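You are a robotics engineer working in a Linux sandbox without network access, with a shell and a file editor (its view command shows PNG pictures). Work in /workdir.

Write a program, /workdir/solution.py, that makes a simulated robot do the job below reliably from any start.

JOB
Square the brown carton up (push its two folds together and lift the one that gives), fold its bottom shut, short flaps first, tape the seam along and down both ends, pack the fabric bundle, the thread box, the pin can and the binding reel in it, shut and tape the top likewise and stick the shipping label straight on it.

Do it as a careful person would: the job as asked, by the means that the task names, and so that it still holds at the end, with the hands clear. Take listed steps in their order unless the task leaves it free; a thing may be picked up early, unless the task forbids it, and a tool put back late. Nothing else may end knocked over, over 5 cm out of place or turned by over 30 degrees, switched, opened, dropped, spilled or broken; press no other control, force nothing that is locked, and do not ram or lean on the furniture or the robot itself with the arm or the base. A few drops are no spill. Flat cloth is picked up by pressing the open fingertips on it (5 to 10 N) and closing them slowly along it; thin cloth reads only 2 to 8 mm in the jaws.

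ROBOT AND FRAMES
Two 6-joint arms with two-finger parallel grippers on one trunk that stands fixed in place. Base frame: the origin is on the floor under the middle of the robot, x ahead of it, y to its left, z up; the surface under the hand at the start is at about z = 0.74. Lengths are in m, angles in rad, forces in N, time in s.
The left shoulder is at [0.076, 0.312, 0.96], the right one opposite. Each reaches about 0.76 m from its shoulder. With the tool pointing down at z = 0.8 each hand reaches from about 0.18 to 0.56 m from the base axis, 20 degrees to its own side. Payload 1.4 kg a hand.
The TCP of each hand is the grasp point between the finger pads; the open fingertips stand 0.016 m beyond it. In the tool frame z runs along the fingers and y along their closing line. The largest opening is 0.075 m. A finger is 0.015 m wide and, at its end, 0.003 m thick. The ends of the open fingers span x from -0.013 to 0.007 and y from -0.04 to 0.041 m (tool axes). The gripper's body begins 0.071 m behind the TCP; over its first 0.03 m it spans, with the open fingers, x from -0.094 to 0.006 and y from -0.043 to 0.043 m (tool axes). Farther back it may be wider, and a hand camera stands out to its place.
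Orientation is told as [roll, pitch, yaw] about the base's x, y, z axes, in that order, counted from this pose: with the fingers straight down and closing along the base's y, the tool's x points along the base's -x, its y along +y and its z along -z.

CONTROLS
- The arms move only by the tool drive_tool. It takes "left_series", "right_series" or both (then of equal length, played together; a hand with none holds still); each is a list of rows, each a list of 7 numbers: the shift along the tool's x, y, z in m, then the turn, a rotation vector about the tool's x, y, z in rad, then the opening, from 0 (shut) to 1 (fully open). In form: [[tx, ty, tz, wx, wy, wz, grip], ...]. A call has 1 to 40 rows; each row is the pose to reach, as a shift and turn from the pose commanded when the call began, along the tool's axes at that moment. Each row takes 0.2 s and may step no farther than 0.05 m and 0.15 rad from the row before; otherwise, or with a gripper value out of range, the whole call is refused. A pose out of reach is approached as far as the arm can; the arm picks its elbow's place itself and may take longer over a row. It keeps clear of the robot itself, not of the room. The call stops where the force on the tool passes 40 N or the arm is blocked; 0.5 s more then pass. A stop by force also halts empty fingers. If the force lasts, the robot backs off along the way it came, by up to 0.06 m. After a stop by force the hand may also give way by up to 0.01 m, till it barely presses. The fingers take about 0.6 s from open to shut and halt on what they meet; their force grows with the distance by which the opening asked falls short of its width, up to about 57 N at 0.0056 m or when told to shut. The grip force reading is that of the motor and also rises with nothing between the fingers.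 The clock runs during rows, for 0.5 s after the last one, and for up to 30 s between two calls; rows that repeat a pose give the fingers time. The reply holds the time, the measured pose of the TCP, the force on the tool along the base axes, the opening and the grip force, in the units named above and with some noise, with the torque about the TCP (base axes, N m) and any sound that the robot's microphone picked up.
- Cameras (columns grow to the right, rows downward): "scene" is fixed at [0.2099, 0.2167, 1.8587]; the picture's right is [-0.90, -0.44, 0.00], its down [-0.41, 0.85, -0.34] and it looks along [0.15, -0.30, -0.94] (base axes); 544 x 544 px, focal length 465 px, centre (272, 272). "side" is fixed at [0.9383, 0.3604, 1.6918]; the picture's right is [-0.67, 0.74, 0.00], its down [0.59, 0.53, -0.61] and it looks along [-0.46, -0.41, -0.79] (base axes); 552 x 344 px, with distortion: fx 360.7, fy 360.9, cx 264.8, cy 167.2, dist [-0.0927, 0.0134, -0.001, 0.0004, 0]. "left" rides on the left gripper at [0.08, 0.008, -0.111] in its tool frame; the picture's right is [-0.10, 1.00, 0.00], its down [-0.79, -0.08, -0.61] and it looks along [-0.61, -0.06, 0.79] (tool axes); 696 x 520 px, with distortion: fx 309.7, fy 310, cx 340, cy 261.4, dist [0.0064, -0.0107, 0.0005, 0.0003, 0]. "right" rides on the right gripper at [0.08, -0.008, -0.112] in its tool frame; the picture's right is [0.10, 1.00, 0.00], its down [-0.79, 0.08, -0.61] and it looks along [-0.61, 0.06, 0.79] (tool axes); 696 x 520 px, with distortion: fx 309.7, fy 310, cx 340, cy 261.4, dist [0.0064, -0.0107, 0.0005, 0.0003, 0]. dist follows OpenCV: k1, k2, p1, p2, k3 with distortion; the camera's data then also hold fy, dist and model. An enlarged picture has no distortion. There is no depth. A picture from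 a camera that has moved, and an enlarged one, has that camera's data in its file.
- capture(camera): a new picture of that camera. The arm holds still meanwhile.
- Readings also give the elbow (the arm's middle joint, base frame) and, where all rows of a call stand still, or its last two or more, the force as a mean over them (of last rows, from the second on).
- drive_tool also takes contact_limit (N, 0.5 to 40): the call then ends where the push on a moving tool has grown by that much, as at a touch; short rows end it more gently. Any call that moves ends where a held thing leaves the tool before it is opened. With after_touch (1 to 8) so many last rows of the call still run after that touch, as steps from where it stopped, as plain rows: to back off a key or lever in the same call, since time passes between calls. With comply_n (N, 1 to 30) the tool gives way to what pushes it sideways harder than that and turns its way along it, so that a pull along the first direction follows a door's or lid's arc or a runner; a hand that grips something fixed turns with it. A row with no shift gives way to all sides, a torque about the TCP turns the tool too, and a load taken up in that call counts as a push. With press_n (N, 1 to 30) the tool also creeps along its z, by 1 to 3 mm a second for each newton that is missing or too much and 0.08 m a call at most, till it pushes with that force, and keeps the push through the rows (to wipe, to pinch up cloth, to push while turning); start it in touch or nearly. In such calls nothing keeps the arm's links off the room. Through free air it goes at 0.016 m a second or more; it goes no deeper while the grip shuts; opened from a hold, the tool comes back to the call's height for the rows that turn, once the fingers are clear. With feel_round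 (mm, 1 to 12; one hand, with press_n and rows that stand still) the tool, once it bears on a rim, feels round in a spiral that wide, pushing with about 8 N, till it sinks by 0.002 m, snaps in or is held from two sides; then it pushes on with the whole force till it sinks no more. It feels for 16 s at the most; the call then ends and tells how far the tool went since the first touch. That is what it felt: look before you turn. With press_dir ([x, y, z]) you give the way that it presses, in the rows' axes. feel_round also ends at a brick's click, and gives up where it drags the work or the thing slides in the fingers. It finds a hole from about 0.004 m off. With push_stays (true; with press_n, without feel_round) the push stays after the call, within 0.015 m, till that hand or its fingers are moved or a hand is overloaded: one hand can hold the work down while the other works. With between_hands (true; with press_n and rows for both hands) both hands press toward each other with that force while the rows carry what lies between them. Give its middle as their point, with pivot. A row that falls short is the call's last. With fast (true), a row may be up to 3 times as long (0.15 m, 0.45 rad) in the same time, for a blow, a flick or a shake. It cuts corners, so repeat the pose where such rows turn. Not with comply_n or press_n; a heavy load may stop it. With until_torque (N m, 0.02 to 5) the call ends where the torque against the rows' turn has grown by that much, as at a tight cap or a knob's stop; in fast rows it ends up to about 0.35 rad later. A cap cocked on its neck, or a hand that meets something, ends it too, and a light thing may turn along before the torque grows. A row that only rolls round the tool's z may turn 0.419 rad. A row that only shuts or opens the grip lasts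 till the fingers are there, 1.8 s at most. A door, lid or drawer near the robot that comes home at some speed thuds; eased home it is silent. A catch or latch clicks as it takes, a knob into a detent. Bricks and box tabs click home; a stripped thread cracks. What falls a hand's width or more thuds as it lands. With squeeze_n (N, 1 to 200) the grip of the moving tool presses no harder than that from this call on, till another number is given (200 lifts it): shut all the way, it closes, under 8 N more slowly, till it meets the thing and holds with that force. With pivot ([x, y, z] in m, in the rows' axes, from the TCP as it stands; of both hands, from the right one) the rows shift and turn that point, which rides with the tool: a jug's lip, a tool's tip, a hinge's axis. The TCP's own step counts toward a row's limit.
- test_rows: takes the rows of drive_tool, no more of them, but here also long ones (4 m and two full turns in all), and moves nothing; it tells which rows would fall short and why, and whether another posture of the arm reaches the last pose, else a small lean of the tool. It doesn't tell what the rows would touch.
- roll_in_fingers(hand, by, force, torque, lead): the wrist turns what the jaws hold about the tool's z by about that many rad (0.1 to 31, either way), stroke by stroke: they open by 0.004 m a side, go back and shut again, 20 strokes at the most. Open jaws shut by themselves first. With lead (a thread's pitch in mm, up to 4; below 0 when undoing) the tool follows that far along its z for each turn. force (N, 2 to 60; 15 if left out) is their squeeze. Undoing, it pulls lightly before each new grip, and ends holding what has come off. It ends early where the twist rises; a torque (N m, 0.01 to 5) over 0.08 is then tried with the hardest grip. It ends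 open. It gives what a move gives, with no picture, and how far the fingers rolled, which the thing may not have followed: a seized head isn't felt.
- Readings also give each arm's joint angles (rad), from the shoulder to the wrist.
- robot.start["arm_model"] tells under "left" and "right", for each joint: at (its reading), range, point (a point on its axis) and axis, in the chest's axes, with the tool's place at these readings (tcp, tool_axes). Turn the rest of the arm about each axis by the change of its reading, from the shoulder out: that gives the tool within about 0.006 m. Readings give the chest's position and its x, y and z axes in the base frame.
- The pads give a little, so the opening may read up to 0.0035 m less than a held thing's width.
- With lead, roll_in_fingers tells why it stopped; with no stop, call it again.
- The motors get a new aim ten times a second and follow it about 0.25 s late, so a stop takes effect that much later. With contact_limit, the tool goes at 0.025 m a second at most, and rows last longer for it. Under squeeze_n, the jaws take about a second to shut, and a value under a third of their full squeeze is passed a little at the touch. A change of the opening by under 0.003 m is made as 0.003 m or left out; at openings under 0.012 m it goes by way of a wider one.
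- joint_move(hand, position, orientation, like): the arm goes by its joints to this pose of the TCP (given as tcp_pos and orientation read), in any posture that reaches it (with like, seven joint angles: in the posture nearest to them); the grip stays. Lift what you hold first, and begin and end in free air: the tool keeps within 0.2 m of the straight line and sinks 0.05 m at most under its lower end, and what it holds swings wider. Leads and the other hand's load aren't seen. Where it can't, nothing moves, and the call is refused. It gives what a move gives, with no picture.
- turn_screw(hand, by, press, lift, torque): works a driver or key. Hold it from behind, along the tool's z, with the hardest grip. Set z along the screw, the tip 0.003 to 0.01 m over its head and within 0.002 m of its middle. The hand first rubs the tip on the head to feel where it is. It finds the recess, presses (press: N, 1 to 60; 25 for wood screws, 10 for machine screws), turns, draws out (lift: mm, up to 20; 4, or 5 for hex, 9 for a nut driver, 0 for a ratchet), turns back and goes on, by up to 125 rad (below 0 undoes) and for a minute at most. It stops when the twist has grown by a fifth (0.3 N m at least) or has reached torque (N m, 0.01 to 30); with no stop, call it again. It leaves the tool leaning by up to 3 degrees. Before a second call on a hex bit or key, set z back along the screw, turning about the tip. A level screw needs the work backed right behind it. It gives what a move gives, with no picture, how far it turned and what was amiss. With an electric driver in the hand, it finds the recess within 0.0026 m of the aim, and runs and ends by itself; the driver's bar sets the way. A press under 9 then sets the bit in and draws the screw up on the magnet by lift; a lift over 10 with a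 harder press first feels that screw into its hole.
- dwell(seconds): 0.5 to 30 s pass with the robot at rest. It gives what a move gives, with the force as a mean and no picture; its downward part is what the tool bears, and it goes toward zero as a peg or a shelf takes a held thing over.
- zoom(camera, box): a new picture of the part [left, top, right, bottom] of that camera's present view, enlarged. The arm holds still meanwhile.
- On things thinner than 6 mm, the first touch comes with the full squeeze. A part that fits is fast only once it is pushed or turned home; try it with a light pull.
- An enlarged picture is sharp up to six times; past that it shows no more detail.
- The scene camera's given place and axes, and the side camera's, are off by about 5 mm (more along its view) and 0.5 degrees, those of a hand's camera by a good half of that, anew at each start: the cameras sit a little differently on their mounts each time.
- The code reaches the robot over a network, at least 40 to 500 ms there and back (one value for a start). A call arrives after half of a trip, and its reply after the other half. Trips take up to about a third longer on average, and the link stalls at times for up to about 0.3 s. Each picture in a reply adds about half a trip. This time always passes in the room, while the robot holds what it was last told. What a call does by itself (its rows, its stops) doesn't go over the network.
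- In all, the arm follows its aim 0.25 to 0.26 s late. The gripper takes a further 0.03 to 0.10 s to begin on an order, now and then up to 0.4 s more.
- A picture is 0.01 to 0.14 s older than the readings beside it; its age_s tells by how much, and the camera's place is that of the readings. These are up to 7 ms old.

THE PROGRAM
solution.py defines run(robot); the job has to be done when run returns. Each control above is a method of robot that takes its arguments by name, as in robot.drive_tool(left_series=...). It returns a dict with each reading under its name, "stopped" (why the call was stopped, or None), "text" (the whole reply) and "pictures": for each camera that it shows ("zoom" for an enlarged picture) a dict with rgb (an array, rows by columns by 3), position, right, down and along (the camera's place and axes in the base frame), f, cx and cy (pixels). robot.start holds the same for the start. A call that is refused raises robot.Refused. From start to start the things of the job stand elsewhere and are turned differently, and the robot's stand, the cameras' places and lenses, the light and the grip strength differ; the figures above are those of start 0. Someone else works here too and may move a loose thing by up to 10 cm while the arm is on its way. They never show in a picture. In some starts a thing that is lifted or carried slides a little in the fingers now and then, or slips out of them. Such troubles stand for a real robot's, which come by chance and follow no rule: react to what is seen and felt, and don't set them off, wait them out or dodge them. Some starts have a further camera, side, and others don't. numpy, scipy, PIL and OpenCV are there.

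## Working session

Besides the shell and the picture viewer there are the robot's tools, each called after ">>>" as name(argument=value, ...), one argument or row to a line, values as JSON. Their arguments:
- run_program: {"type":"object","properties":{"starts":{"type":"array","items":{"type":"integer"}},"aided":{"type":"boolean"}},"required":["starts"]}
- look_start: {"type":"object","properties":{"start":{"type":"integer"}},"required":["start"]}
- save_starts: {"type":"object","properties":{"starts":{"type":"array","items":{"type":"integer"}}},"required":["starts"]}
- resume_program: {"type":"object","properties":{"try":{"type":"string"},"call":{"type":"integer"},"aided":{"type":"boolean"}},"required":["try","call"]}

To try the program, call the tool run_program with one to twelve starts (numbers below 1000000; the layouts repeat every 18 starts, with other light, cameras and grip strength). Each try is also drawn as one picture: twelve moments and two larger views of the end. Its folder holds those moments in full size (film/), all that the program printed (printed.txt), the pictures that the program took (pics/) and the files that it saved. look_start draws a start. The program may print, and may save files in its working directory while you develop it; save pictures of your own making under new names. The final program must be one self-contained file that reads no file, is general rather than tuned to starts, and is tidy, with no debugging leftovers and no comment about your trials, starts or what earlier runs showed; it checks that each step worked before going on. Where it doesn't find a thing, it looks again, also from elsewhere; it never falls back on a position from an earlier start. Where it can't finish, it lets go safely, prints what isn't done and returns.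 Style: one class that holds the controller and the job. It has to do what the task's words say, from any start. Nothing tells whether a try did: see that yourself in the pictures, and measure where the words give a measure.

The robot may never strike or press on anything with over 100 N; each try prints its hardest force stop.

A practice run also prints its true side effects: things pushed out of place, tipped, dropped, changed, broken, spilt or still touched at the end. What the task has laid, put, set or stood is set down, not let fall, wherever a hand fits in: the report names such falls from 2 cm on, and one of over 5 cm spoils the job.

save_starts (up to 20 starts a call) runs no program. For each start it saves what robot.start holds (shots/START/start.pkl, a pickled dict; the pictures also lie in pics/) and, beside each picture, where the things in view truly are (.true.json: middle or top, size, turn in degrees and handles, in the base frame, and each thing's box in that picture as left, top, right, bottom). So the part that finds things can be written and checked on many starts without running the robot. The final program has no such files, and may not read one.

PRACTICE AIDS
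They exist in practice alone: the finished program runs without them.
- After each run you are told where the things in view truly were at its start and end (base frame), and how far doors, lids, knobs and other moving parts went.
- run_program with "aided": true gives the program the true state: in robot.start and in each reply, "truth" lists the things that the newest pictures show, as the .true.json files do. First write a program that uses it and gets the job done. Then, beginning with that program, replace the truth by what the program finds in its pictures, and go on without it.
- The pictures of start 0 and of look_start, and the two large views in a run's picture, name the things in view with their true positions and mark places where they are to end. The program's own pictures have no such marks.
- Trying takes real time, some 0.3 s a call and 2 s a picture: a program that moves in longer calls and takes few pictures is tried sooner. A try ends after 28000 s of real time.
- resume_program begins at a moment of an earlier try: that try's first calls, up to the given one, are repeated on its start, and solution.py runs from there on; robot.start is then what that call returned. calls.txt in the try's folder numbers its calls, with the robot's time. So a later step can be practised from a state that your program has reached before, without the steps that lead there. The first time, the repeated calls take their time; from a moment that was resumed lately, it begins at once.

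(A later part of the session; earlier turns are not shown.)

```bash
cd /workdir && cat src/d_ctl.py
```

```text
def require(condition, complaint):
    if not condition:
        raise RuntimeError(complaint)


class Packer:
    """The controller of both arms, what it knows of the table, and the job."""

    def __init__(self, robot):
        self.robot = robot
        self.readings = dict(robot.start)
        self.arm_error = {hand: np.zeros(12) for hand in SIDE}
        self.lag = {hand: np.zeros(6) for hand in SIDE}
        self.load = dict.fromkeys(SIDE)  # the name of what a hand carries, and the grasp on it
        self.way, self.sent, self.adrift = {}, {}, set()
        self.take_over()
        views = {camera: view_of(robot.start['pictures'][camera]) for camera in ('scene', *SIDE)}
        self.mount = {hand: on(inverse(self.pose(hand)), Pose(*views[hand][:2])) for hand in SIDE}
        self.whole, self.scene_error = views['scene'], np.zeros(6)
        self.sounds = ''
        self.things, self.last_seen, self.taken_from = {}, {}, {}
        self.carton = self.edge = self.room = self.zone = None
        self.bench = self.flat_spot = self.gun_spot = self.gun_home = None
        self.room_made = False

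    # ------------------------------------------------------------ moving

    def call(self, control, **arguments):
        """Uses one of the robot's controls, and keeps the readings and sounds that come back."""
        reply = getattr(self.robot, control)(**arguments)
        self.readings.update(reply)
        self.sounds += ''.join(line for line in reply.get('text', '').splitlines() if 'heard' in line)
        return reply

    def read_joints(self, hand):
        return np.delete(vec(*self.readings[hand + '_joint angles']), 2)

    def pose(self, hand):
        return truly(hand, self.read_joints(hand), self.arm_error[hand])

    def opening(self, hand):
        return self.readings[hand + '_opening']

    def arrived(self, hands, slack):
        """Whether these hands have come this near to their waypoints."""
        return all(norm(self.pose(hand).p - self.way[hand].p) < slack for hand in hands)

    def take_over(self):
        """Goes on from where the arms stand; their aims are not known exactly till they are anchored."""
        for hand in SIDE:
            q, grip = self.read_joints(hand), 0 if self.load[hand] else min(self.opening(hand) / JAWS, 1)
            self.way[hand] = Way(*self.pose(hand), grip)
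            self.sent[hand] = np.append(q + self.deflection(hand, q, ZERO, ZERO), grip)
            self.adrift.add(hand)

    def deflection(self, hand, q, force, at):
        """How far the joints yield to this force and to the gun's weight."""
        pose, points, axes = chain(hand, q)
        moments = np.cross(pose.p + pose.R @ at - points, force)
        if self.load[hand] and self.load[hand][0] == GUN:
            gun = on(pose, inverse(self.load[hand][1]))
            moments += np.cross(gun.p + gun.R @ vec(.05, .01, GUN_MIDDLE) - points, Z * GUN_WEIGHT)
        return (moments * axes).sum(1) / STIFFNESS

    def midway(self, hand, goal, share, by_joints):
        """The joint angles part of the way to a waypoint, and the aim that holds them there."""
        start, error = self.way[hand], self.arm_error[hand]
        if by_joints:
            pose = forward(hand, solve(hand, start) * (1 - share) + solve(hand, goal) * share)
        else:
            pose = between(start, goal, share)
        q = solve(hand, shifted(pose, -error[6:9] - pose.R @ error[9:]))
        force = start.force * (1 - share) + goal.force * share
        return q, q + self.deflection(hand, q, force, goal.at) - error[:6]

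    def tcp(self, hand, aim):
        return on(forward(hand, aim[:6]), Pose(TIP_TO_TCP, np.eye(3)))

    def rows_needed(self, hand, aims, step):
        """Into how many rows a path must be cut so that none is longer than a step."""
        poses = [self.tcp(hand, aim) for aim in aims]
        widest = max(max(norm(a.p - b.p) / step, norm(rotation_vector(a.R @ b.R.T)) / min(step * 8, .14))
                     for a, b in zip(poses, poses[1:]))
        return int(widest * (len(poses) - 1)) + 1

    def move(self, *stations, step=.02, by_joints=False, **options):
        """Takes the hands through stations, each a dict with a waypoint for every hand that moves."""
        aims = {hand: [self.sent[hand]] for hand in stations[0]}
        for hand, goal in itertools.chain(*[station.items() for station in stations]):
            nearest = forward(hand, np.clip(solve(hand, goal), LOWEST, HIGHEST))
            require(norm(nearest.p - goal.p) < .015, f'a pose is out of reach of the {hand} hand')
        for station in stations:
            count = max(self.rows_needed(hand, [self.midway(hand, goal, i / 6, by_joints)[1] for i in range(7)], step)
                        for hand, goal in station.items())
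            for hand, goal in station.items():
                before, grip = self.midway(hand, goal, 0, False)[0], self.way[hand].grip
                goal = goal._replace(grip=grip) if goal.grip is None else goal
                for share in np.arange(1, count + 1) / count:
                    q, aim = self.midway(hand, goal, share, by_joints)
                    self.lag[hand] = np.clip(self.lag[hand] + 2 * (q - before), -FRICTION_LAG, FRICTION_LAG)
                    aims[hand].append(np.append(np.clip(aim + self.lag[hand], LOWEST, HIGHEST),
                                                grip + (goal.grip - grip) * share))
                    before = q
                self.way[hand] = goal
        self.play(aims, options)

    def play(self, aims, options):
        """Sends lists of joint aims, each with a grip, as rows that are short enough."""
        rows = []
        for i in range(1, len(next(iter(aims.values())))):
            parts = max(self.rows_needed(hand, aim[i - 1:i + 1], .048) for hand, aim in aims.items())
            rows += [{hand: aim[i - 1] + (aim[i] - aim[i - 1]) * (k + 1) / parts for hand, aim in aims.items()}
                     for k in range(parts)]
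        for first in range(0, len(rows), 40):
            series = {}
            for hand in aims:
                start = inverse(self.tcp(hand, self.sent[hand]))
                steps = [(on(start, self.tcp(hand, row[hand])), row[hand]) for row in rows[first:first + 40]]
                series[hand + '_series'] = [np.r_[pose.p, rotation_vector(pose.R), np.clip(aim[6], 0, 1)].tolist()
                                            for pose, aim in steps]
                self.sent[hand] = steps[-1][1]
            if stopped := self.drive(**series, **options):
                self.take_over()
                break
        lost = [hand for hand, load in self.load.items() if f'({hand} hand): the held thing left' in (stopped or '')
                or (load and load[0] != LABEL and self.opening(hand) < .012)]
        for hand in lost:
            if self.load[hand] and self.load[hand][0] != LABEL:
                self.things[self.load[hand][0]] = lying(*self.pose(hand).p[:2], 0)
            self.load[hand] = None
        require(not lost, 'a thing has slipped out of the jaws')
        require(not stopped, f'a move was {stopped}')

    def drive(self, **arguments):
        """Plays rows, and tells what became of them unless they ran to their end."""
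        try:
            reply = self.call('drive_tool', **arguments)
        except self.robot.Refused:
            return 'refused'
        short = {hand for hand in SIDE if f'{hand} hand out of reach' in reply['text']}
        self.adrift |= short
        behind = any(abs(self.read_joints(hand)[:3] - self.sent[hand][:3]).max() > .25 for hand in short)
        return reply['stopped'] or ('cut short' if behind else None)

    def go(self, hand, *ways, **options):
        self.move(*[{hand: way} for way in ways], **options)

    def both(self, *makers, **options):
        """Moves both hands through the waypoints that each maker gives for a hand."""
        self.move(*[{hand: maker(hand) for hand in SIDE} for maker in makers], **options)

    def grip(self, hands, opening, newtons=200):
        self.move({hand: self.way[hand]._replace(grip=opening) for hand in hands}, squeeze_n=newtons)

    def posts(self, *skipped):
        """Cylinders that cover the trunk and all that is on the table."""
        posts = [TRUNK]
        posts += [carried(pose, POSTS[name]) for name, pose in self.things.items() if name not in skipped]
        if self.carton and 'carton' not in skipped:
            posts.append(carton_posts(self.carton))
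        return np.vstack(posts)

    def balls(self, hand, q, grip):
        """Balls that cover an arm and its load."""
        balls = arm_balls(hand, q, grip)
        if not self.load[hand]:
            return balls
        name, grasp = self.load[hand]
        return np.vstack([balls, carried(on(forward(hand, q), inverse(grasp)), BALLS[name])])

    def route(self, hand, goal, other_way):
        """Waypoints that lead a hand by its joints to a goal without touching anything."""
        start, posts = self.way[hand], self.posts()
        grip = max(start.grip, goal.grip or 0)
        other = self.balls(OTHER[hand], solve(OTHER[hand], other_way), 1)

        def room(q):
            balls = self.balls(hand, q, grip)
            return min((balls[:, 2] - balls[:, 3]).min() - TABLE, post_gap(balls, posts),
                       ball_gap(balls, other) - .02)

        ends = [(q, room(q)) for q in (solve(hand, start), solve(hand, goal))]

        def shortfall(vias):
            knots = [ends[0][0], *[solve(hand, via) for via in vias], ends[1][0]]
            path = np.vstack([np.linspace(a, b, int(abs(b - a).max() / .1) + 3) for a, b in zip(knots, knots[1:])])
            return max(min(.03, *[free - .004 + .08 * norm(q - end) for end, free in ends]) - room(q) for q in path)

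        def lifted(way, up, back):
            return eased(hand, Way(way.p + Z * up - outward(hand, way.p) * back, way.R))

        middle = Way(*forward(hand, (ends[0][0] + ends[1][0]) / 2))
        choices = [[]] + [[lifted(way, up, back) for way in ways]
                          for up, back in ((.04, 0), (.05, .05), (.1, .02), (.1, .1), (.16, .06), (.2, 0), (.22, .1))
                          for ways in ([goal], [start], [start, goal], [start, middle, goal])]
        tried = []
        for vias in choices:
            if not vias or margin(hand, *vias) > 0:
                tried.append((shortfall(vias), vias))
                if tried[-1][0] <= 0:
                    break
        lack, vias = min(tried, key=lambda pair: pair[0])
        require(lack < .022, f'there is no free way for the {hand} hand')
        return [*vias, goal]

    def travel(self, **goals):
        """Takes hands through free air to their goals."""
        routes = {hand: self.route(hand, goal, goals.get(OTHER[hand], self.way[OTHER[hand]]))
                  for hand, goal in goals.items()}
        self.move(*[{hand: route[min(i, len(route) - 1)] for hand, route in routes.items()}
                    for i in range(max(map(len, routes.values())))],
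                  step=.03 if any(self.load[hand] for hand in goals) else .045, by_joints=True)
        for hand in goals:
            if hand in self.adrift or not self.arrived([hand], .012):
                self.anchor(hand)
            require(self.arrived([hand], .03), f'the {hand} hand is held up')

    def anchor(self, hand):
        """Tells an arm its aim outright, since rows only add to the aim that it has."""
        tcp = self.tcp(hand, self.sent[hand])
        with contextlib.suppress(self.robot.Refused):
            self.call('joint_move', hand=hand, position=tcp.p.tolist(),
                      orientation=Rotation.from_matrix(tcp.R @ DOWN).as_euler('xyz').tolist(),
                      like=np.insert(self.sent[hand][:6], 2, 0).tolist())
            self.adrift.discard(hand)

    def park(self, *hands):
        """Takes hands out of the scene camera's view of the table."""
        away = {hand: parked(hand) for hand in hands or SIDE if norm(self.way[hand].p - parked(hand).p) > .001}
        if away:
            self.travel(**away)

    # ------------------------------------------------------------ seeing

    def zoom(self, *box):
        return self.call('zoom', camera='scene', box=[int(v) for v in box])['pictures']['zoom']

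    def close_up(self, point, half):
        """The scene camera's enlarged view of what lies this far round a point."""
        size = vec(*self.whole.image.shape[1::-1])
        reach = size / size.min() * min(half * self.whole.focal[0] / norm(self.whole.p - point), size.min() / 2)
        middle = np.clip(project(self.whole, point), reach, size - reach)
        return nudged(view_of(self.zoom(*(middle - reach), *(middle + reach))), self.scene_error)

    def overview(self):
        """The scene camera's whole view, put together from its enlarged quarters."""
        rows, columns = (n // 2 for n in self.whole.image.shape[:2])
        tiles = [[self.zoom(x, y, x + columns, y + rows) for x in (0, columns)] for y in (0, rows)]
        rgb = np.vstack([np.hstack([tile['rgb'] for tile in row]) for row in tiles])
        return nudged(view_of({**tiles[0][0], 'rgb': rgb}), self.scene_error)

    def hand_view(self, hand):
        view = view_of(self.call('capture', camera=hand)['pictures'][hand])
        return view._replace(**on(self.pose(hand), self.mount[hand])._asdict())

    def unhidden(self, view):
        """The mask of the pixels that no arm hides."""
        mask = np.ones(view.image.shape[:2], np.uint8)
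        for hand in SIDE:
            balls = self.balls(hand, solve(hand, self.pose(hand)), self.opening(hand) / JAWS)
            depths = (balls[:, :3] - view.p) @ view.R[:, 2]
            for pixel, depth, radius in zip(project(view, balls[:, :3]), depths, balls[:, 3]):
                if depth > .07:
                    cv2.circle(mask, tuple(map(int, pixel)), int((radius + .003) * view.focal[0] / depth) + 6, 0, -1)
        return mask

    def in_sight(self, posts):
        """Whether the scene camera's picture takes in these cylinders, with a little to spare."""
        rims = [posts[:, :3] + Z * TABLE + way * (posts[:, 3:] + .015) for way in (X, Y, -X, -Y)]
        pixels = project(self.whole, np.vstack(rims))
        return ((pixels > 0) & (pixels < self.whole.image.shape[1::-1])).all()

    def over_table(self, points):
        """How far points lie behind the table's edge."""
        return points[..., 0] - self.edge[0] - self.edge[1] * points[..., 1]

    def usable(self, view):
        """The mask of the pixels in which brown card can be told from what lies behind it."""
        pixels = np.dstack(np.indices(view.image.shape[:2])[::-1]).astype(float)
        return self.unhidden(view) * (self.over_table(ground(view, pixels, TABLE)) > .008)

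    def viewpoints(self, hand, target, count):
        """Poses from which a hand's camera sees a target: the highest, and others as unlike as can be."""
        posts, mount, found = self.posts(), self.mount[hand], []
        sight = mount.R @ unit(vec(0, -.25, 1))
        swing = bearing(outward(hand, target))
        for pitch, swerve, roll, distance in itertools.product(
                (0, -20, -40, -55), (-35, 0, 35), (-100, -50, 0, 50, 100), (.3, .38)):
            R = turn(Z, swing) @ turn(Y, pitch) @ turn(X, swerve) @ DOWN @ turn(Z, roll)
            way = Way(target - R @ (mount.p + sight * distance), R, 1)
            balls = hand_balls(way, 1)
            if (margin(hand, way) > .15 and (R @ sight)[2] < -.6 and way.p[0] > .27 and balls[:, 0].max() < .66
                    and balls[:, 2].min() > TABLE + .12 and post_gap(balls, posts) > .04):
                found.append((solve(hand, way) * vec(1, 1, 1, 1.5, 2, 1), way))
        chosen = sorted(found, key=lambda pair: -place(pair[1], mount.p)[2])[:1]
        while len(chosen) < min(count, len(found)):
            chosen.append(max(found, key=lambda pair: min(norm(pair[0] - q) for q, _ in chosen)))
        return [way for _, way in sorted(chosen, key=lambda pair: pair[0][5])]

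    def note(self, name, view, middle, half):
        """Looks for a thing outside the carton, and keeps its pose if it is seen."""
        if self.carton and self.carton.down == SHUT:
            outline = cv2.convexHull(np.int32(project(view, CORNERS @ panels(self.carton)).reshape(-1, 2)))
            view = view._replace(image=cv2.fillConvexPoly(view.image.copy(), outline, (0, 0, 0)))
        if pose := name in DRUMS and detect_fallen(name, view, middle, half):
            self.things[name], self.last_seen[name] = pose, None
        elif pose := detect(name, view, middle, half):
            self.things[name], self.last_seen[name] = pose, view
        return pose

    def fallen(self, name):
        """Whether a thing lies on its rim, so that no view of its top is kept."""
        return self.last_seen[name] is None

    def survey(self, names):
        """Finds things anywhere on the table, if need be with a hand's camera."""
        self.park()
        view = self.overview()
        for name in [name for name in names if not self.note(name, view, *WORKTOP)]:
            self.search(name)
        return view

    def search(self, name):
        """Looks for a thing with the hands' cameras, first where it last was."""
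        for hand in sorted(SIDE, key=lambda hand: hand != HANDLER[name]):
            targets = [self.things[name].p] if name in self.things else []
            for target in targets + [vec(x, y * SIDE[hand], TABLE) for y in (.5, .3, .1) for x in (.42, .58)]:
                for way in self.viewpoints(hand, target, 1):
                    self.travel(**{hand: way})
                    if self.note(name, self.hand_view(hand), target, vec(.28, .28)):
                        return self.park()
            self.park()
        raise RuntimeError(f'the {name} is nowhere to be seen')

    def find(self, name):
        """Where a thing is now."""
        before = self.things.get(name)
        if not (before and self.note(name, self.close_up(before.p, .2), before.p, vec(.2, .2))):
            self.survey([name])
        return self.things[name]

    def look_closely(self, hand, name):
        """Corrects a thing's place by the hand's camera, and tells by how much."""
        view, before = self.hand_view(hand), self.things[name]
        if self.fallen(name):
            require(now := self.note(name, view, before.p, vec(.08, .08)), f'the {name} has moved')
            self.things[name] = Pose(now.p, before.R)
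            return norm(now.p - before.p)
        middle = place(before, GUN_HUB if name == GUN else Z * ITEMS[name][2])
        half = np.full(2, .042 if name == GUN else round(.4 * ITEMS[name][0], 3))
        known = plan_of(self.last_seen[name], middle, half, middle[2])
        seen, usable = (plan_of(view._replace(image=image), middle, half + .024, middle[2]).image
                        for image in (view.image, self.unhidden(view)))
        score, shift = likeness(known.image, seen, usable > 0)
        require(score > .38, f'the {name} has moved')
        self.things[name], self.last_seen[name] = shifted(before, shift), shifted(self.last_seen[name], shift)
        return norm(shift)

    def find_carton(self, *guesses, anywhere=False):
        """The carton's pose, from the guess that comes nearest to what the cameras show."""
        def look(view, least, turns=range(-60, 61, 5), far=.2):
            nonlocal best
            tries = [changed(guess, 0, 0, yaw) for guess in guesses for yaw in turns]
            carton, fit = fit_carton(view, tries, self.usable(view), far)
            if fit > max(best, least):
                self.carton, self.last_seen['carton'], best = carton, view, fit

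        best, expected = 0, guesses[0].p
        self.park()
        if not anywhere:
            look(self.close_up(expected, .28), FAIR_FIT, range(-12, 13, 6), .08)
        if best < GOOD_FIT:
            look(self.close_up(expected, .4), FAIR_FIT)
        for hand in SIDE:
            if not best and (ways := self.viewpoints(hand, expected, 1)):
                self.travel(**{hand: ways[0]})
                look(self.hand_view(hand), GOOD_FIT)
                self.park()
        require(best, 'the carton does not look as it should')
        return self.carton

    def map_table(self):
        """Finds the things, the table's edge and the flat carton."""
        view = self.survey([*ITEMS, GUN, LABEL])
        self.edge = table_edge(plan_of(view, *WORKTOP, TABLE))
        middle = (self.things[GUN].p[1] + self.things[LABEL].p[1]) / 2
        self.find_carton(on_its_side(self.edge[0] + .15, middle, 0, 2), anywhere=True)

    def map_room(self):
        """Notes how much bare table lies round each spot; the hands' cameras show the table's ends."""
        plan = plan_of(self.overview(), *WORKTOP, TABLE)
        free = clear(plan.image)
        points = plan.corner + np.dstack(np.indices(free.shape)) / 1000
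        ends = {hand: vec(.5, .5 * SIDE[hand], TABLE) for hand in SIDE}
        self.travel(**{hand: self.viewpoints(hand, end, 1)[0] for hand, end in ends.items()})
        for hand, end in ends.items():
            free |= clear(plan_of(self.hand_view(hand), *WORKTOP, TABLE).image) & (norm(points - end[:2]) < .25)
        self.park()
        free, depth = free.astype(np.uint8), self.over_table(points)
        for x, y, _, radius in self.posts(LABEL):
            cv2.circle(free, tuple(map(int, (vec(x, y) - plan.corner)[::-1] * 1000)), int(radius * 1000) + 30, 1, -1)
        free = (cv2.morphologyEx(free, cv2.MORPH_CLOSE, disc(9)) * (depth < .03) | free) * (depth > 0) * (depth < .45)
        self.room = Plan(plan.corner, cv2.distanceTransform(free, cv2.DIST_L2, 3) / 1000)

    def sighting(self, view, reaches):
        """The flat carton's outline in a view whose pose is only roughly known, or None."""
        def shape(x):
            return blocks_on(on(view, inverse(nudged(view, x))), blocks)

        blocks = panels(self.carton)
        usable = cv2.morphologyEx(bare(view.image).astype(np.uint8), cv2.MORPH_DILATE, disc(5))
        x, match = fit_outline(view, shape, vec(.02, .02, .02, .08, .08, .08), *card_edges(view), usable, reaches)
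        good = abs(misses(view, edge_points(shape(x)), match)) < 1.5
        likely = norm(x[:3]) < max(.05, .15 * norm(view.p - self.carton.p)) and norm(x[3:]) < .26
        sound = likely and good.sum() > max(40, .7 * len(good))
        return [part[good] for part in match] if sound else None

    def calibrate(self):
        """Finds the joints' offsets and the cameras' errors from views of the flat carton."""
        sights = []
        for hand in SIDE:
            for way in self.viewpoints(hand, self.carton.p, 8):
                self.travel(**{hand: way})
                sights.append((hand, self.read_joints(hand), self.hand_view(hand)))
            self.park()
        before = self.carton
        require(norm(self.find_carton(before).p - before.p) < .003, 'the carton has moved')
        sights = [(*sight, self.sighting(sight[2], (36, 24, 14, 7, 3, 3))) for sight in sights]
        sights = [sight for sight in sights if sight[3]]
        scene = self.close_up(self.carton.p, .25)
        scene_match = self.sighting(scene, (6, 3, 3))
        require(scene_match and all(sum(s[0] == hand for s in sights) > 3 for hand in SIDE),
                'the cameras do not show the flat carton well')
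        lens = vec(.002, .002, .004, .005, .005, .005)
        arm = np.r_[np.radians([.7, 1, 1.2, 2, 1.7, 3]), [.005] * 3, [.004] * 3, lens]
        spread = np.r_[.1, .1, 20, lens * 2, arm, arm]
        own = {hand: [view._replace(**self.mount[hand]._asdict()) for h, _, view, _ in sights if h == hand]
               for hand in SIDE}
        tips = {hand: fingertips(views, project(views[0], OPEN_TIPS)) for hand, views in own.items()}

        def errors(x):
            arms = dict(zip(SIDE, np.split(x[9:], 2)))
            points = edge_points(panels(changed(self.carton, *x[:3])))
            pixels = [misses(nudged(scene, x[3:9]), points, scene_match) / 3]
            cameras = {hand: nudged(own[hand][0], arms[hand][12:]) for hand in SIDE}
            pixels += [misses(on(truly(hand, q, arms[hand]), cameras[hand]), points, match) / 3
                       for hand, q, _, match in sights]
            pixels += [(project(cameras[hand], OPEN_TIPS) - tips[hand]).ravel() for hand in SIDE]
            return np.r_[np.concatenate(pixels), x / spread]

        x = least_squares(errors, np.zeros(len(spread)), x_scale=spread, max_nfev=20).x
        self.scene_error = x[3:9]
        for hand, error in zip(SIDE, np.split(x[9:], 2)):
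            self.arm_error[hand], self.mount[hand] = error[:12], nudged(self.mount[hand], error[12:])
```

```bash
cd /workdir && sed -n 1,330p src/e_job.py
```

```text
    # ------------------------------------------------------------ loose things

    def room_round(self, posts):
        """How far cylinders stay from the table's edge and from what is no part of the job."""
        return (sample(self.room.image, (posts[:, :2] - self.room.corner)[:, ::-1] * 1000) - posts[:, 3]).min()

    def comfort(self, name, pose, grasp, posts):
        """How well a grasp on a thing can be reached, up to 1; below 0 it cannot."""
        way = on(pose, grasp)
        reach = margin(HANDLER[name], way, shifted(way, Z * HOVER)) / .15
        if reach < 0:
            return -np.inf
        balls = hand_balls(way, way.grip)
        return min(reach, post_gap(balls, posts) / .01, ((balls[:, 2] - balls[:, 3]).min() - TABLE) / .004, 1)

    def best_grasp(self, name, grasps):
        """The comfort of the best of these grasps on a thing, and that grasp."""
        posts = self.posts(name)
        if self.fallen(name):  # on its rim, it rolls out of jaws that close at a slant to its axis
            grasps = [grasp for axis in (Y, X) for grasp in grasps if abs(grasp.R[:, 1] @ axis) > cos(10)]
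        return max(((self.comfort(name, self.things[name], grasp, posts), grasp) for grasp in grasps),
                   key=lambda pair: pair[0])

    def kept_free(self, name):
        """Cylinders that cover where a thing must not lie: the work zone and, for an item, the gun's place."""
        if name == GUN:
            return self.zone
        return np.vstack([self.zone, carried(self.gun_spot, POSTS[GUN] + vec(0, 0, 0, .015))])

    def best_spot(self, name, grasp, *ignored):
        """A free place outside the work zone to set a thing down, and to take it from for its use."""
        posts, grasps = self.posts(name, *ignored), working_grasps(name)
        later_grasps = grasps[::1 + len(grasps) // 6]
        taken = np.vstack([posts, self.kept_free(name)])
        items, spots = self.posts(name, 'carton'), []
        for x, y, yaw in itertools.product(np.arange(.3, .68, .02), np.arange(.1, .74, .02) * SIDE[HANDLER[name]],
                                           range(0, 360, 10 if name == GUN else 30)):
            spot = lying(x, y, yaw)
            covered = carried(spot, POSTS[name])
            free = min(self.room_round(covered), level_gap(covered, taken), .025) / .025
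            if free > 0 and (free := min(free, self.comfort(name, spot, grasp, posts))) > 0:
                free = min(free, max(self.comfort(name, spot, later, posts) for later in later_grasps))
                if free > 0:
                    apart = 5 * min(level_gap(covered, items), .04)
                    spots.append((free + apart + .2 * self.in_sight(covered) - abs(y) / 3, spot))
        require(spots, f'there is no room for the {name}')
        return max(spots, key=lambda pair: pair[0])[1]

    def pick(self, name, grasps):
        """Lifts a thing that has just been found."""
        def viewpoint(way):
            """With the camera over the gun's handle, the hub shows well only from higher up."""
            return above(hand, way, .11) if name == GUN and grasp.R[0, 0] < 0 else shifted(way, Z * HOVER)

        hand, width = HANDLER[name], HANDLE_WIDTH if name == GUN else ITEMS[name][1]
        comfort, grasp = self.best_grasp(name, grasps)
        require(comfort > -.5, f'the {name} cannot be grasped where it lies')
        for _ in range(3):
            self.travel(**{hand: viewpoint(on(self.things[name], grasp))})
            if self.look_closely(hand, name) < .009:
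                break
        way = on(self.things[name], grasp)
        self.go(hand, shifted(way, Z * HOVER * .8), way, step=.012)
        self.grip([hand], 0, 200 if name == GUN else 12)
        slack = .032 if self.fallen(name) else .009
        require(abs(self.opening(hand) - width + .003) < slack, f'the jaws have missed the {name}')
        self.taken_from[hand] = self.things.pop(name)
        held = on(inverse(self.taken_from[hand]), self.pose(hand))
        self.load[hand] = name, shifted(grasp, grasp.R @ ((held.p - grasp.p) @ grasp.R * vec(1, 0, 1)))
        self.go(hand, shifted(way, Z * HOVER, grip=0), step=.012)

    def gauge_gun(self):
        """Corrects the grasp on the gun by how far it is seen to have slid and sagged in the jaws."""
        grasp = self.load['right'][1]
        offset = hub_offset(on(grasp, on(inverse(self.pose('right')), self.hand_view('right'))))
        require(offset is not None and norm(offset) < .03, 'the tape gun sits badly in the jaws')
        pivot = place(grasp, TIP_TO_TCP) - X * offset[0]
        R = rotation(Y * offset[2] / (GUN_HUB - pivot)[0])
        self.load['right'] = GUN, on(Pose(GUN_HUB - R @ (GUN_HUB + offset), R), grasp)

    def put(self, hand, spot):
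        """Sets what a hand carries down on the table."""
        name, grasp = self.load[hand]
        way = on(spot, grasp)._replace(grip=0)
        self.travel(**{hand: shifted(way, Z * HOVER)})
        self.go(hand, way, step=.01)
        self.load[hand], self.things[name] = None, spot
        self.go(hand, way)
        self.grip([hand], grasp.grip)
        self.go(hand, shifted(self.way[hand], Z * HOVER))

    def drag(self, start, goal, spots):
        """Slides a thing to a goal with the back of a fingertip on each of these spots of it."""
        def spot(hand, share):
            return place(between(start, goal, share), spots[hand])

        def pads(share, height, down, pull=0):
            return {hand: pad(hand, spot(hand, share) + Z * height,
                              np.tanh((spot(hand, 1) - spot(hand, 0)) / .01) * pull - Z * down) for hand in spots}

        self.travel(**pads(0, .03, 0))
        self.move(pads(0, 0, 0), pads(0, 0, 4), *[pads(share / 4, 0, 4, 2.2) for share in range(1, 5)],
                  pads(1, 0, 4), step=.01)
        self.move(pads(1, .03, 0))

    def pull_clear(self, name):
        """Slides an item that lies too far out, or too near to something, to where it can be grasped."""
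        def merit(goal):
            path = np.vstack([carried(between(item, goal, share / 4), POSTS[name]) for share in range(1, 5)])
            if level_gap(path, others) < leeway or self.room_round(path) < 0:
                return -np.inf
            comfort = max(self.comfort(name, goal, grasp, others) for grasp in moving_grasps(name))
            return max(comfort, -5) + .3 * (level_gap(path[-3:], self.zone) > .01) - 3 * norm(goal.p - item.p)

        item, others = self.things[name], self.posts(name, 'carton' if self.carton.skew < 3 else None)
        leeway = min(level_gap(carried(item, POSTS[name]), others) - .003, .005)
        goal = max((on(item, lying(far * cos(angle), far * sin(angle), 0, 0))
                    for far in (.04, .07, .1, .13) for angle in range(0, 360, 15)), key=merit)
        self.drag(item, goal, {HANDLER[name]: Z * ITEMS[name][2]})
        self.things[name] = goal
        self.park()

    def relocate(self, name):
        """Moves a thing out of the work zone, to where it lies well for its use."""
        self.find(name)
        comfort, grasp = self.best_grasp(name, moving_grasps(name))
        if comfort < .3 and name in ITEMS:
            return self.pull_clear(name)
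        spot = self.best_spot(name, grasp)
        self.pick(name, [grasp])
        self.put(HANDLER[name], spot)
        self.park()

    def fetch(self, name):
        """Lifts a thing with a grasp that suits its use."""
        for _ in range(4):
            self.find(name)
            if self.best_grasp(name, working_grasps(name))[0] > .3:
                break
            self.relocate(name)
        self.pick(name, working_grasps(name))

    # ------------------------------------------------------------ the job

    def plan_zone(self):
        """Chooses where to open the carton and where to work on it, clear of the label's feeder."""
        feeder = carried(self.things[LABEL], POSTS[LABEL])
        sheet = np.array([(x, y, 0, .025) for x in np.linspace(-.103, .103, 6) for y in np.linspace(-.163, .163, 9)])
        hands = np.array([(0, .24, 0, .05), (0, -.22, 0, .05), (.06, -.23, 0, .05)])
        tumble = np.array([(x, y, 0, .04) for x in (-.04, .03, .1) for y in (-.07, 0, .07)])
        start = lying(*self.carton.p[:2], heading(self.carton))
        leeway = .02 - min(level_gap(carried(start, sheet), feeder), .015)

        def swept(flat):
            return np.vstack([carried(between(start, flat, share / 6), sheet) for share in range(7)])

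        def merit(flat):
            free = min(level_gap(carried(flat, sheet), feeder), level_gap(swept(flat), feeder) + leeway,
                       post_gap(hand_balls(poke(flat, .19, 0), .5), feeder) + .005,
                       self.over_table(carried(flat, hands)).min() - .03)
            return min(free, .02) * 10 - norm((flat.p[:2] - (.48, .01)) * (2, 1))

        def bench_merit(bench):
            crease = solve('left', long_pinch(standing(*bench.p[:2], CREASE_YAW, down=SHUT), FAR, 84))
            free = min(level_gap(carried(bench, tumble), feeder), post_gap(arm_balls('left', crease, 0), feeder) + .005)
            return min(free, .025) * 10 + bench.p[1]

        self.flat_spot = max((lying(x, y, 0) for x in np.arange(.43, .51, .01) for y in np.arange(-.11, .06, .01)),
                             key=merit)
        self.bench = max((lying(.455, y, 0) for y in np.arange(-.11, -.015, .01)), key=bench_merit)
        self.zone = np.vstack([(*self.bench.p, .19), carried(self.flat_spot, hands), swept(self.flat_spot)])

    def clear_zone(self, names, slack):
        """Moves away those of these things that reach farther than the slack into the work zone."""
        for name in names * 3:
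            if level_gap(carried(self.things[name], POSTS[name]), self.kept_free(name)) < -slack:
                self.relocate(name)
                self.find(name)

    def make_room(self):
        """Clears the work zone of items, and lays the gun ready for taping."""
        self.survey([*ITEMS, GUN])
        self.plan_zone()
        self.gun_home = self.gun_home or self.things[GUN]
        self.gun_spot = self.best_spot(GUN, self.best_grasp(GUN, moving_grasps(GUN))[1], *ITEMS)
        self.clear_zone([*ITEMS], .005)
        self.relocate(GUN)
        self.gun_spot, self.room_made = self.things[GUN], True

    def keep_room(self):
        """Sees where the loose things are now, since they may have been moved into the work zone."""
        self.park()
        view, names = self.overview(), [name for name in self.things if name != LABEL]
        self.clear_zone([name for name in names if self.note(name, view, self.things[name].p, vec(.25, .25))], .02)

    def slide_carton(self, goal, spots):
        """Drags the carton till it is seen at the goal."""
        for slack in (1, 1, 1.2, 1.5):
            self.find_carton(self.carton)
            if max(norm(self.carton.p - goal.p) / .018, abs(heading(self.carton) - heading(goal)) / 5) < slack:
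                return
            self.drag(self.carton, goal, spots)
            self.carton = goal
        raise RuntimeError('the carton does not slide into place')

    def open_carton(self):
        """Pushes the two folds together and lifts the left one till the walls give."""
        def touching(height):
            return {'left': poke(flat, half + .009, height), 'right': shifted(stop(flat, -half - .015), Z * height)}

        def contact(hand):
            return place(on(inverse(flat), self.pose(hand)), X * .007 * (hand == 'left'))

        def push(lift, newtons):
            across = vec(0, np.sqrt((2 * half - .004) ** 2 - lift ** 2), lift)
            force = -unit(across) * newtons
            self.move({'left': poke(flat, fold + across[1], floor + lift - .004, force=force),
                       'right': stop(flat, fold, force=vec(0, -force[1], -8))}, step=.008)
            return norm(contact('left') - contact('right'))

        self.slide_carton(on_its_side(*self.flat_spot.p[:2], 0, 2),
                          {hand: vec(.004, .12 * SIDE[hand], 0) for hand in SIDE})
        flat, half = lying(*self.carton.p[:2], heading(self.carton)), HALF_LENGTH + HALF_WIDTH
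        self.travel(**touching(.04))
        self.move(touching(.008), touching(-.015), step=.01)
        floor, fold = contact('left')[2], contact('right')[1]
        push(0, 1)
        length = push(0, 8)
        require(abs(length - 2 * half) < .012, 'the fingers are not on the folds')
        gave = any(push(lift, newtons) < length - .012
                   for lift, newtons in ((.03, 10), (.06, 15), (.09, 20), (.12, 20), (.15, 22), (.18, 26)))
        if not gave:
            push(.06, 12)
            push(0, 4)
        require(gave, 'the folds do not give')
        self.move(*[opened(flat, fold, *step) for step in ((40, 10), (60, 9), (80, 7), (100, 5))], step=.01)
        self.move(*[opened(flat, fold, *step) for step in ((80, 2), (60, 1), (45, 0), (30, 0))], step=.012)
        self.both(lambda hand: shifted(self.way[hand], vec(0, .025 * SIDE[hand], .04), force=ZERO))
        self.carton = on_its_side(*flat.p[:2], heading(self.carton), 38)
        self.find_carton(*sheared(self.carton, -36, -24, -12, 0, 12))
        require(self.carton.skew > 18, 'the carton has fallen flat again')

    def stand_up(self, goal):
        """Swings the lying carton upright by its upper flap."""
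        def merit(choice):
            hand, ways = choice
            free = min(post_gap(arm_balls(hand, solve(hand, way), .7), self.posts('carton')) for way in ways[:2])
            return min(margin(hand, *ways), free * 10 + .03, .08)

        choices = itertools.product((33, 39, 45, 22, 51), ('right', 'left'), (-.06 * cos(goal.skew), 0, -.06))
        hand, ways = max(((hand, raising(hand, self.carton, goal, lean, along)) for lean, hand, along in choices),
                         key=merit)
        self.travel(**{hand: ways[0]})
        self.go(hand, ways[1], step=.015)
        self.hold_card([hand])
        self.go(hand, *ways[2:-1])
        self.carton = goal
        self.grip([hand], .65)
        self.go(hand, ways[-1])

    def holds_card(self, hand):
        return .0008 < self.opening(hand) < .007

    def hold_card(self, hands):
        self.grip(hands, 0)
        require(all(map(self.holds_card, hands)), 'the jaws have missed a flap')

    def before_bench(self, skew):
        """The upright carton a little nearer than the bench, as far as the table's edge allows."""
        x, y, _ = self.bench.p
        return standing(x - np.clip(self.over_table(self.bench.p) - .075, .012, .032), y, 0, skew)

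    def erect(self):
        """Stands the opened carton on its top flaps."""
        if not upright(self.carton):
            self.stand_up(standing(*self.bench.p[:2], 0, self.carton.skew + 8))
            self.find_carton(*sheared(self.carton, -10, 0, 10))

    def square(self):
        """Bends the walls well beyond square, since they spring back."""
        def pinches(carton, height=0):
            return lambda hand: above(hand, squaring_pinch(hand, carton), height)

        self.erect()
        self.travel(**{hand: pinches(self.carton, .07)(hand)._replace(grip=.6) for hand in SIDE})
        self.both(pinches(self.carton), step=.015)
        self.hold_card(SIDE)
        self.both(*[pinches(self.before_bench(skew), .005) for skew in (90, 120, 152)])
        self.carton = standing(*self.bench.p[:2], 0)
        self.both(pinches(self.before_bench(90), .005), pinches(self.carton, .015), pinches(self.carton))
        self.grip(SIDE, .5)
        self.both(pinches(self.carton, .07))
        self.find_carton(*sheared(self.carton, -45, -30, -15, -5))
        require(self.carton.skew > 76, 'the carton does not stay square')

    def fold_short_flaps(self):
        """Pushes both short flaps in at once, as far beyond level as there is room."""
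        def pushes(angle, push=0, gap=0):
            return lambda hand: short_push(hand, carton, angle, push, gap)

        carton = self.carton
        last = 142 if carton.down == OPEN else 122
        self.travel(**{hand: pushes(0, gap=.025)(hand) for hand in SIDE})
        self.both(pushes(0), pushes(15, 3), pushes(35, 6), step=.01)
        if not self.arrived(SIDE, .026):
            self.both(pushes(0, gap=.025))
            raise RuntimeError('a short flap is caught')
        self.both(pushes(60, 6), pushes(90, 5), pushes(110, 4), pushes(last, 4), step=.01)
        folded = self.arrived(SIDE, .026)
        self.both(pushes(110), pushes(85), pushes(60), pushes(40, gap=.02), step=.015)
        self.carton = carton._replace(skew=90, up=(0, last / 2, 0, last / 2))
        require(folded, 'the short flaps do not go down')
        self.find_carton(self.carton)

    def pinch_long_flap(self, wall):
        way = long_pinch(self.carton, wall, 0)._replace(grip=.6)
        if wall == FAR:
            way = pitched(way, hinge(self.carton, wall).R[:, 1], 10)
        self.travel(left=backed(way, .06))
        self.go('left', way, step=.015)
        self.hold_card(['left'])

    def carry_by_flap(self, wall, angle, yaw):
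        """Slides the carton by its pinched flap to the middle of the bench and turns it to this yaw."""
        start = self.carton
        self.carton = standing(*self.bench.p[:2], yaw, 90, start.up, start.down)
        self.go('left', *[long_pinch(start._replace(**between(start, self.carton, share / 3)._asdict()), wall, angle)
                          for share in (1, 2, 3)], step=.01)
```

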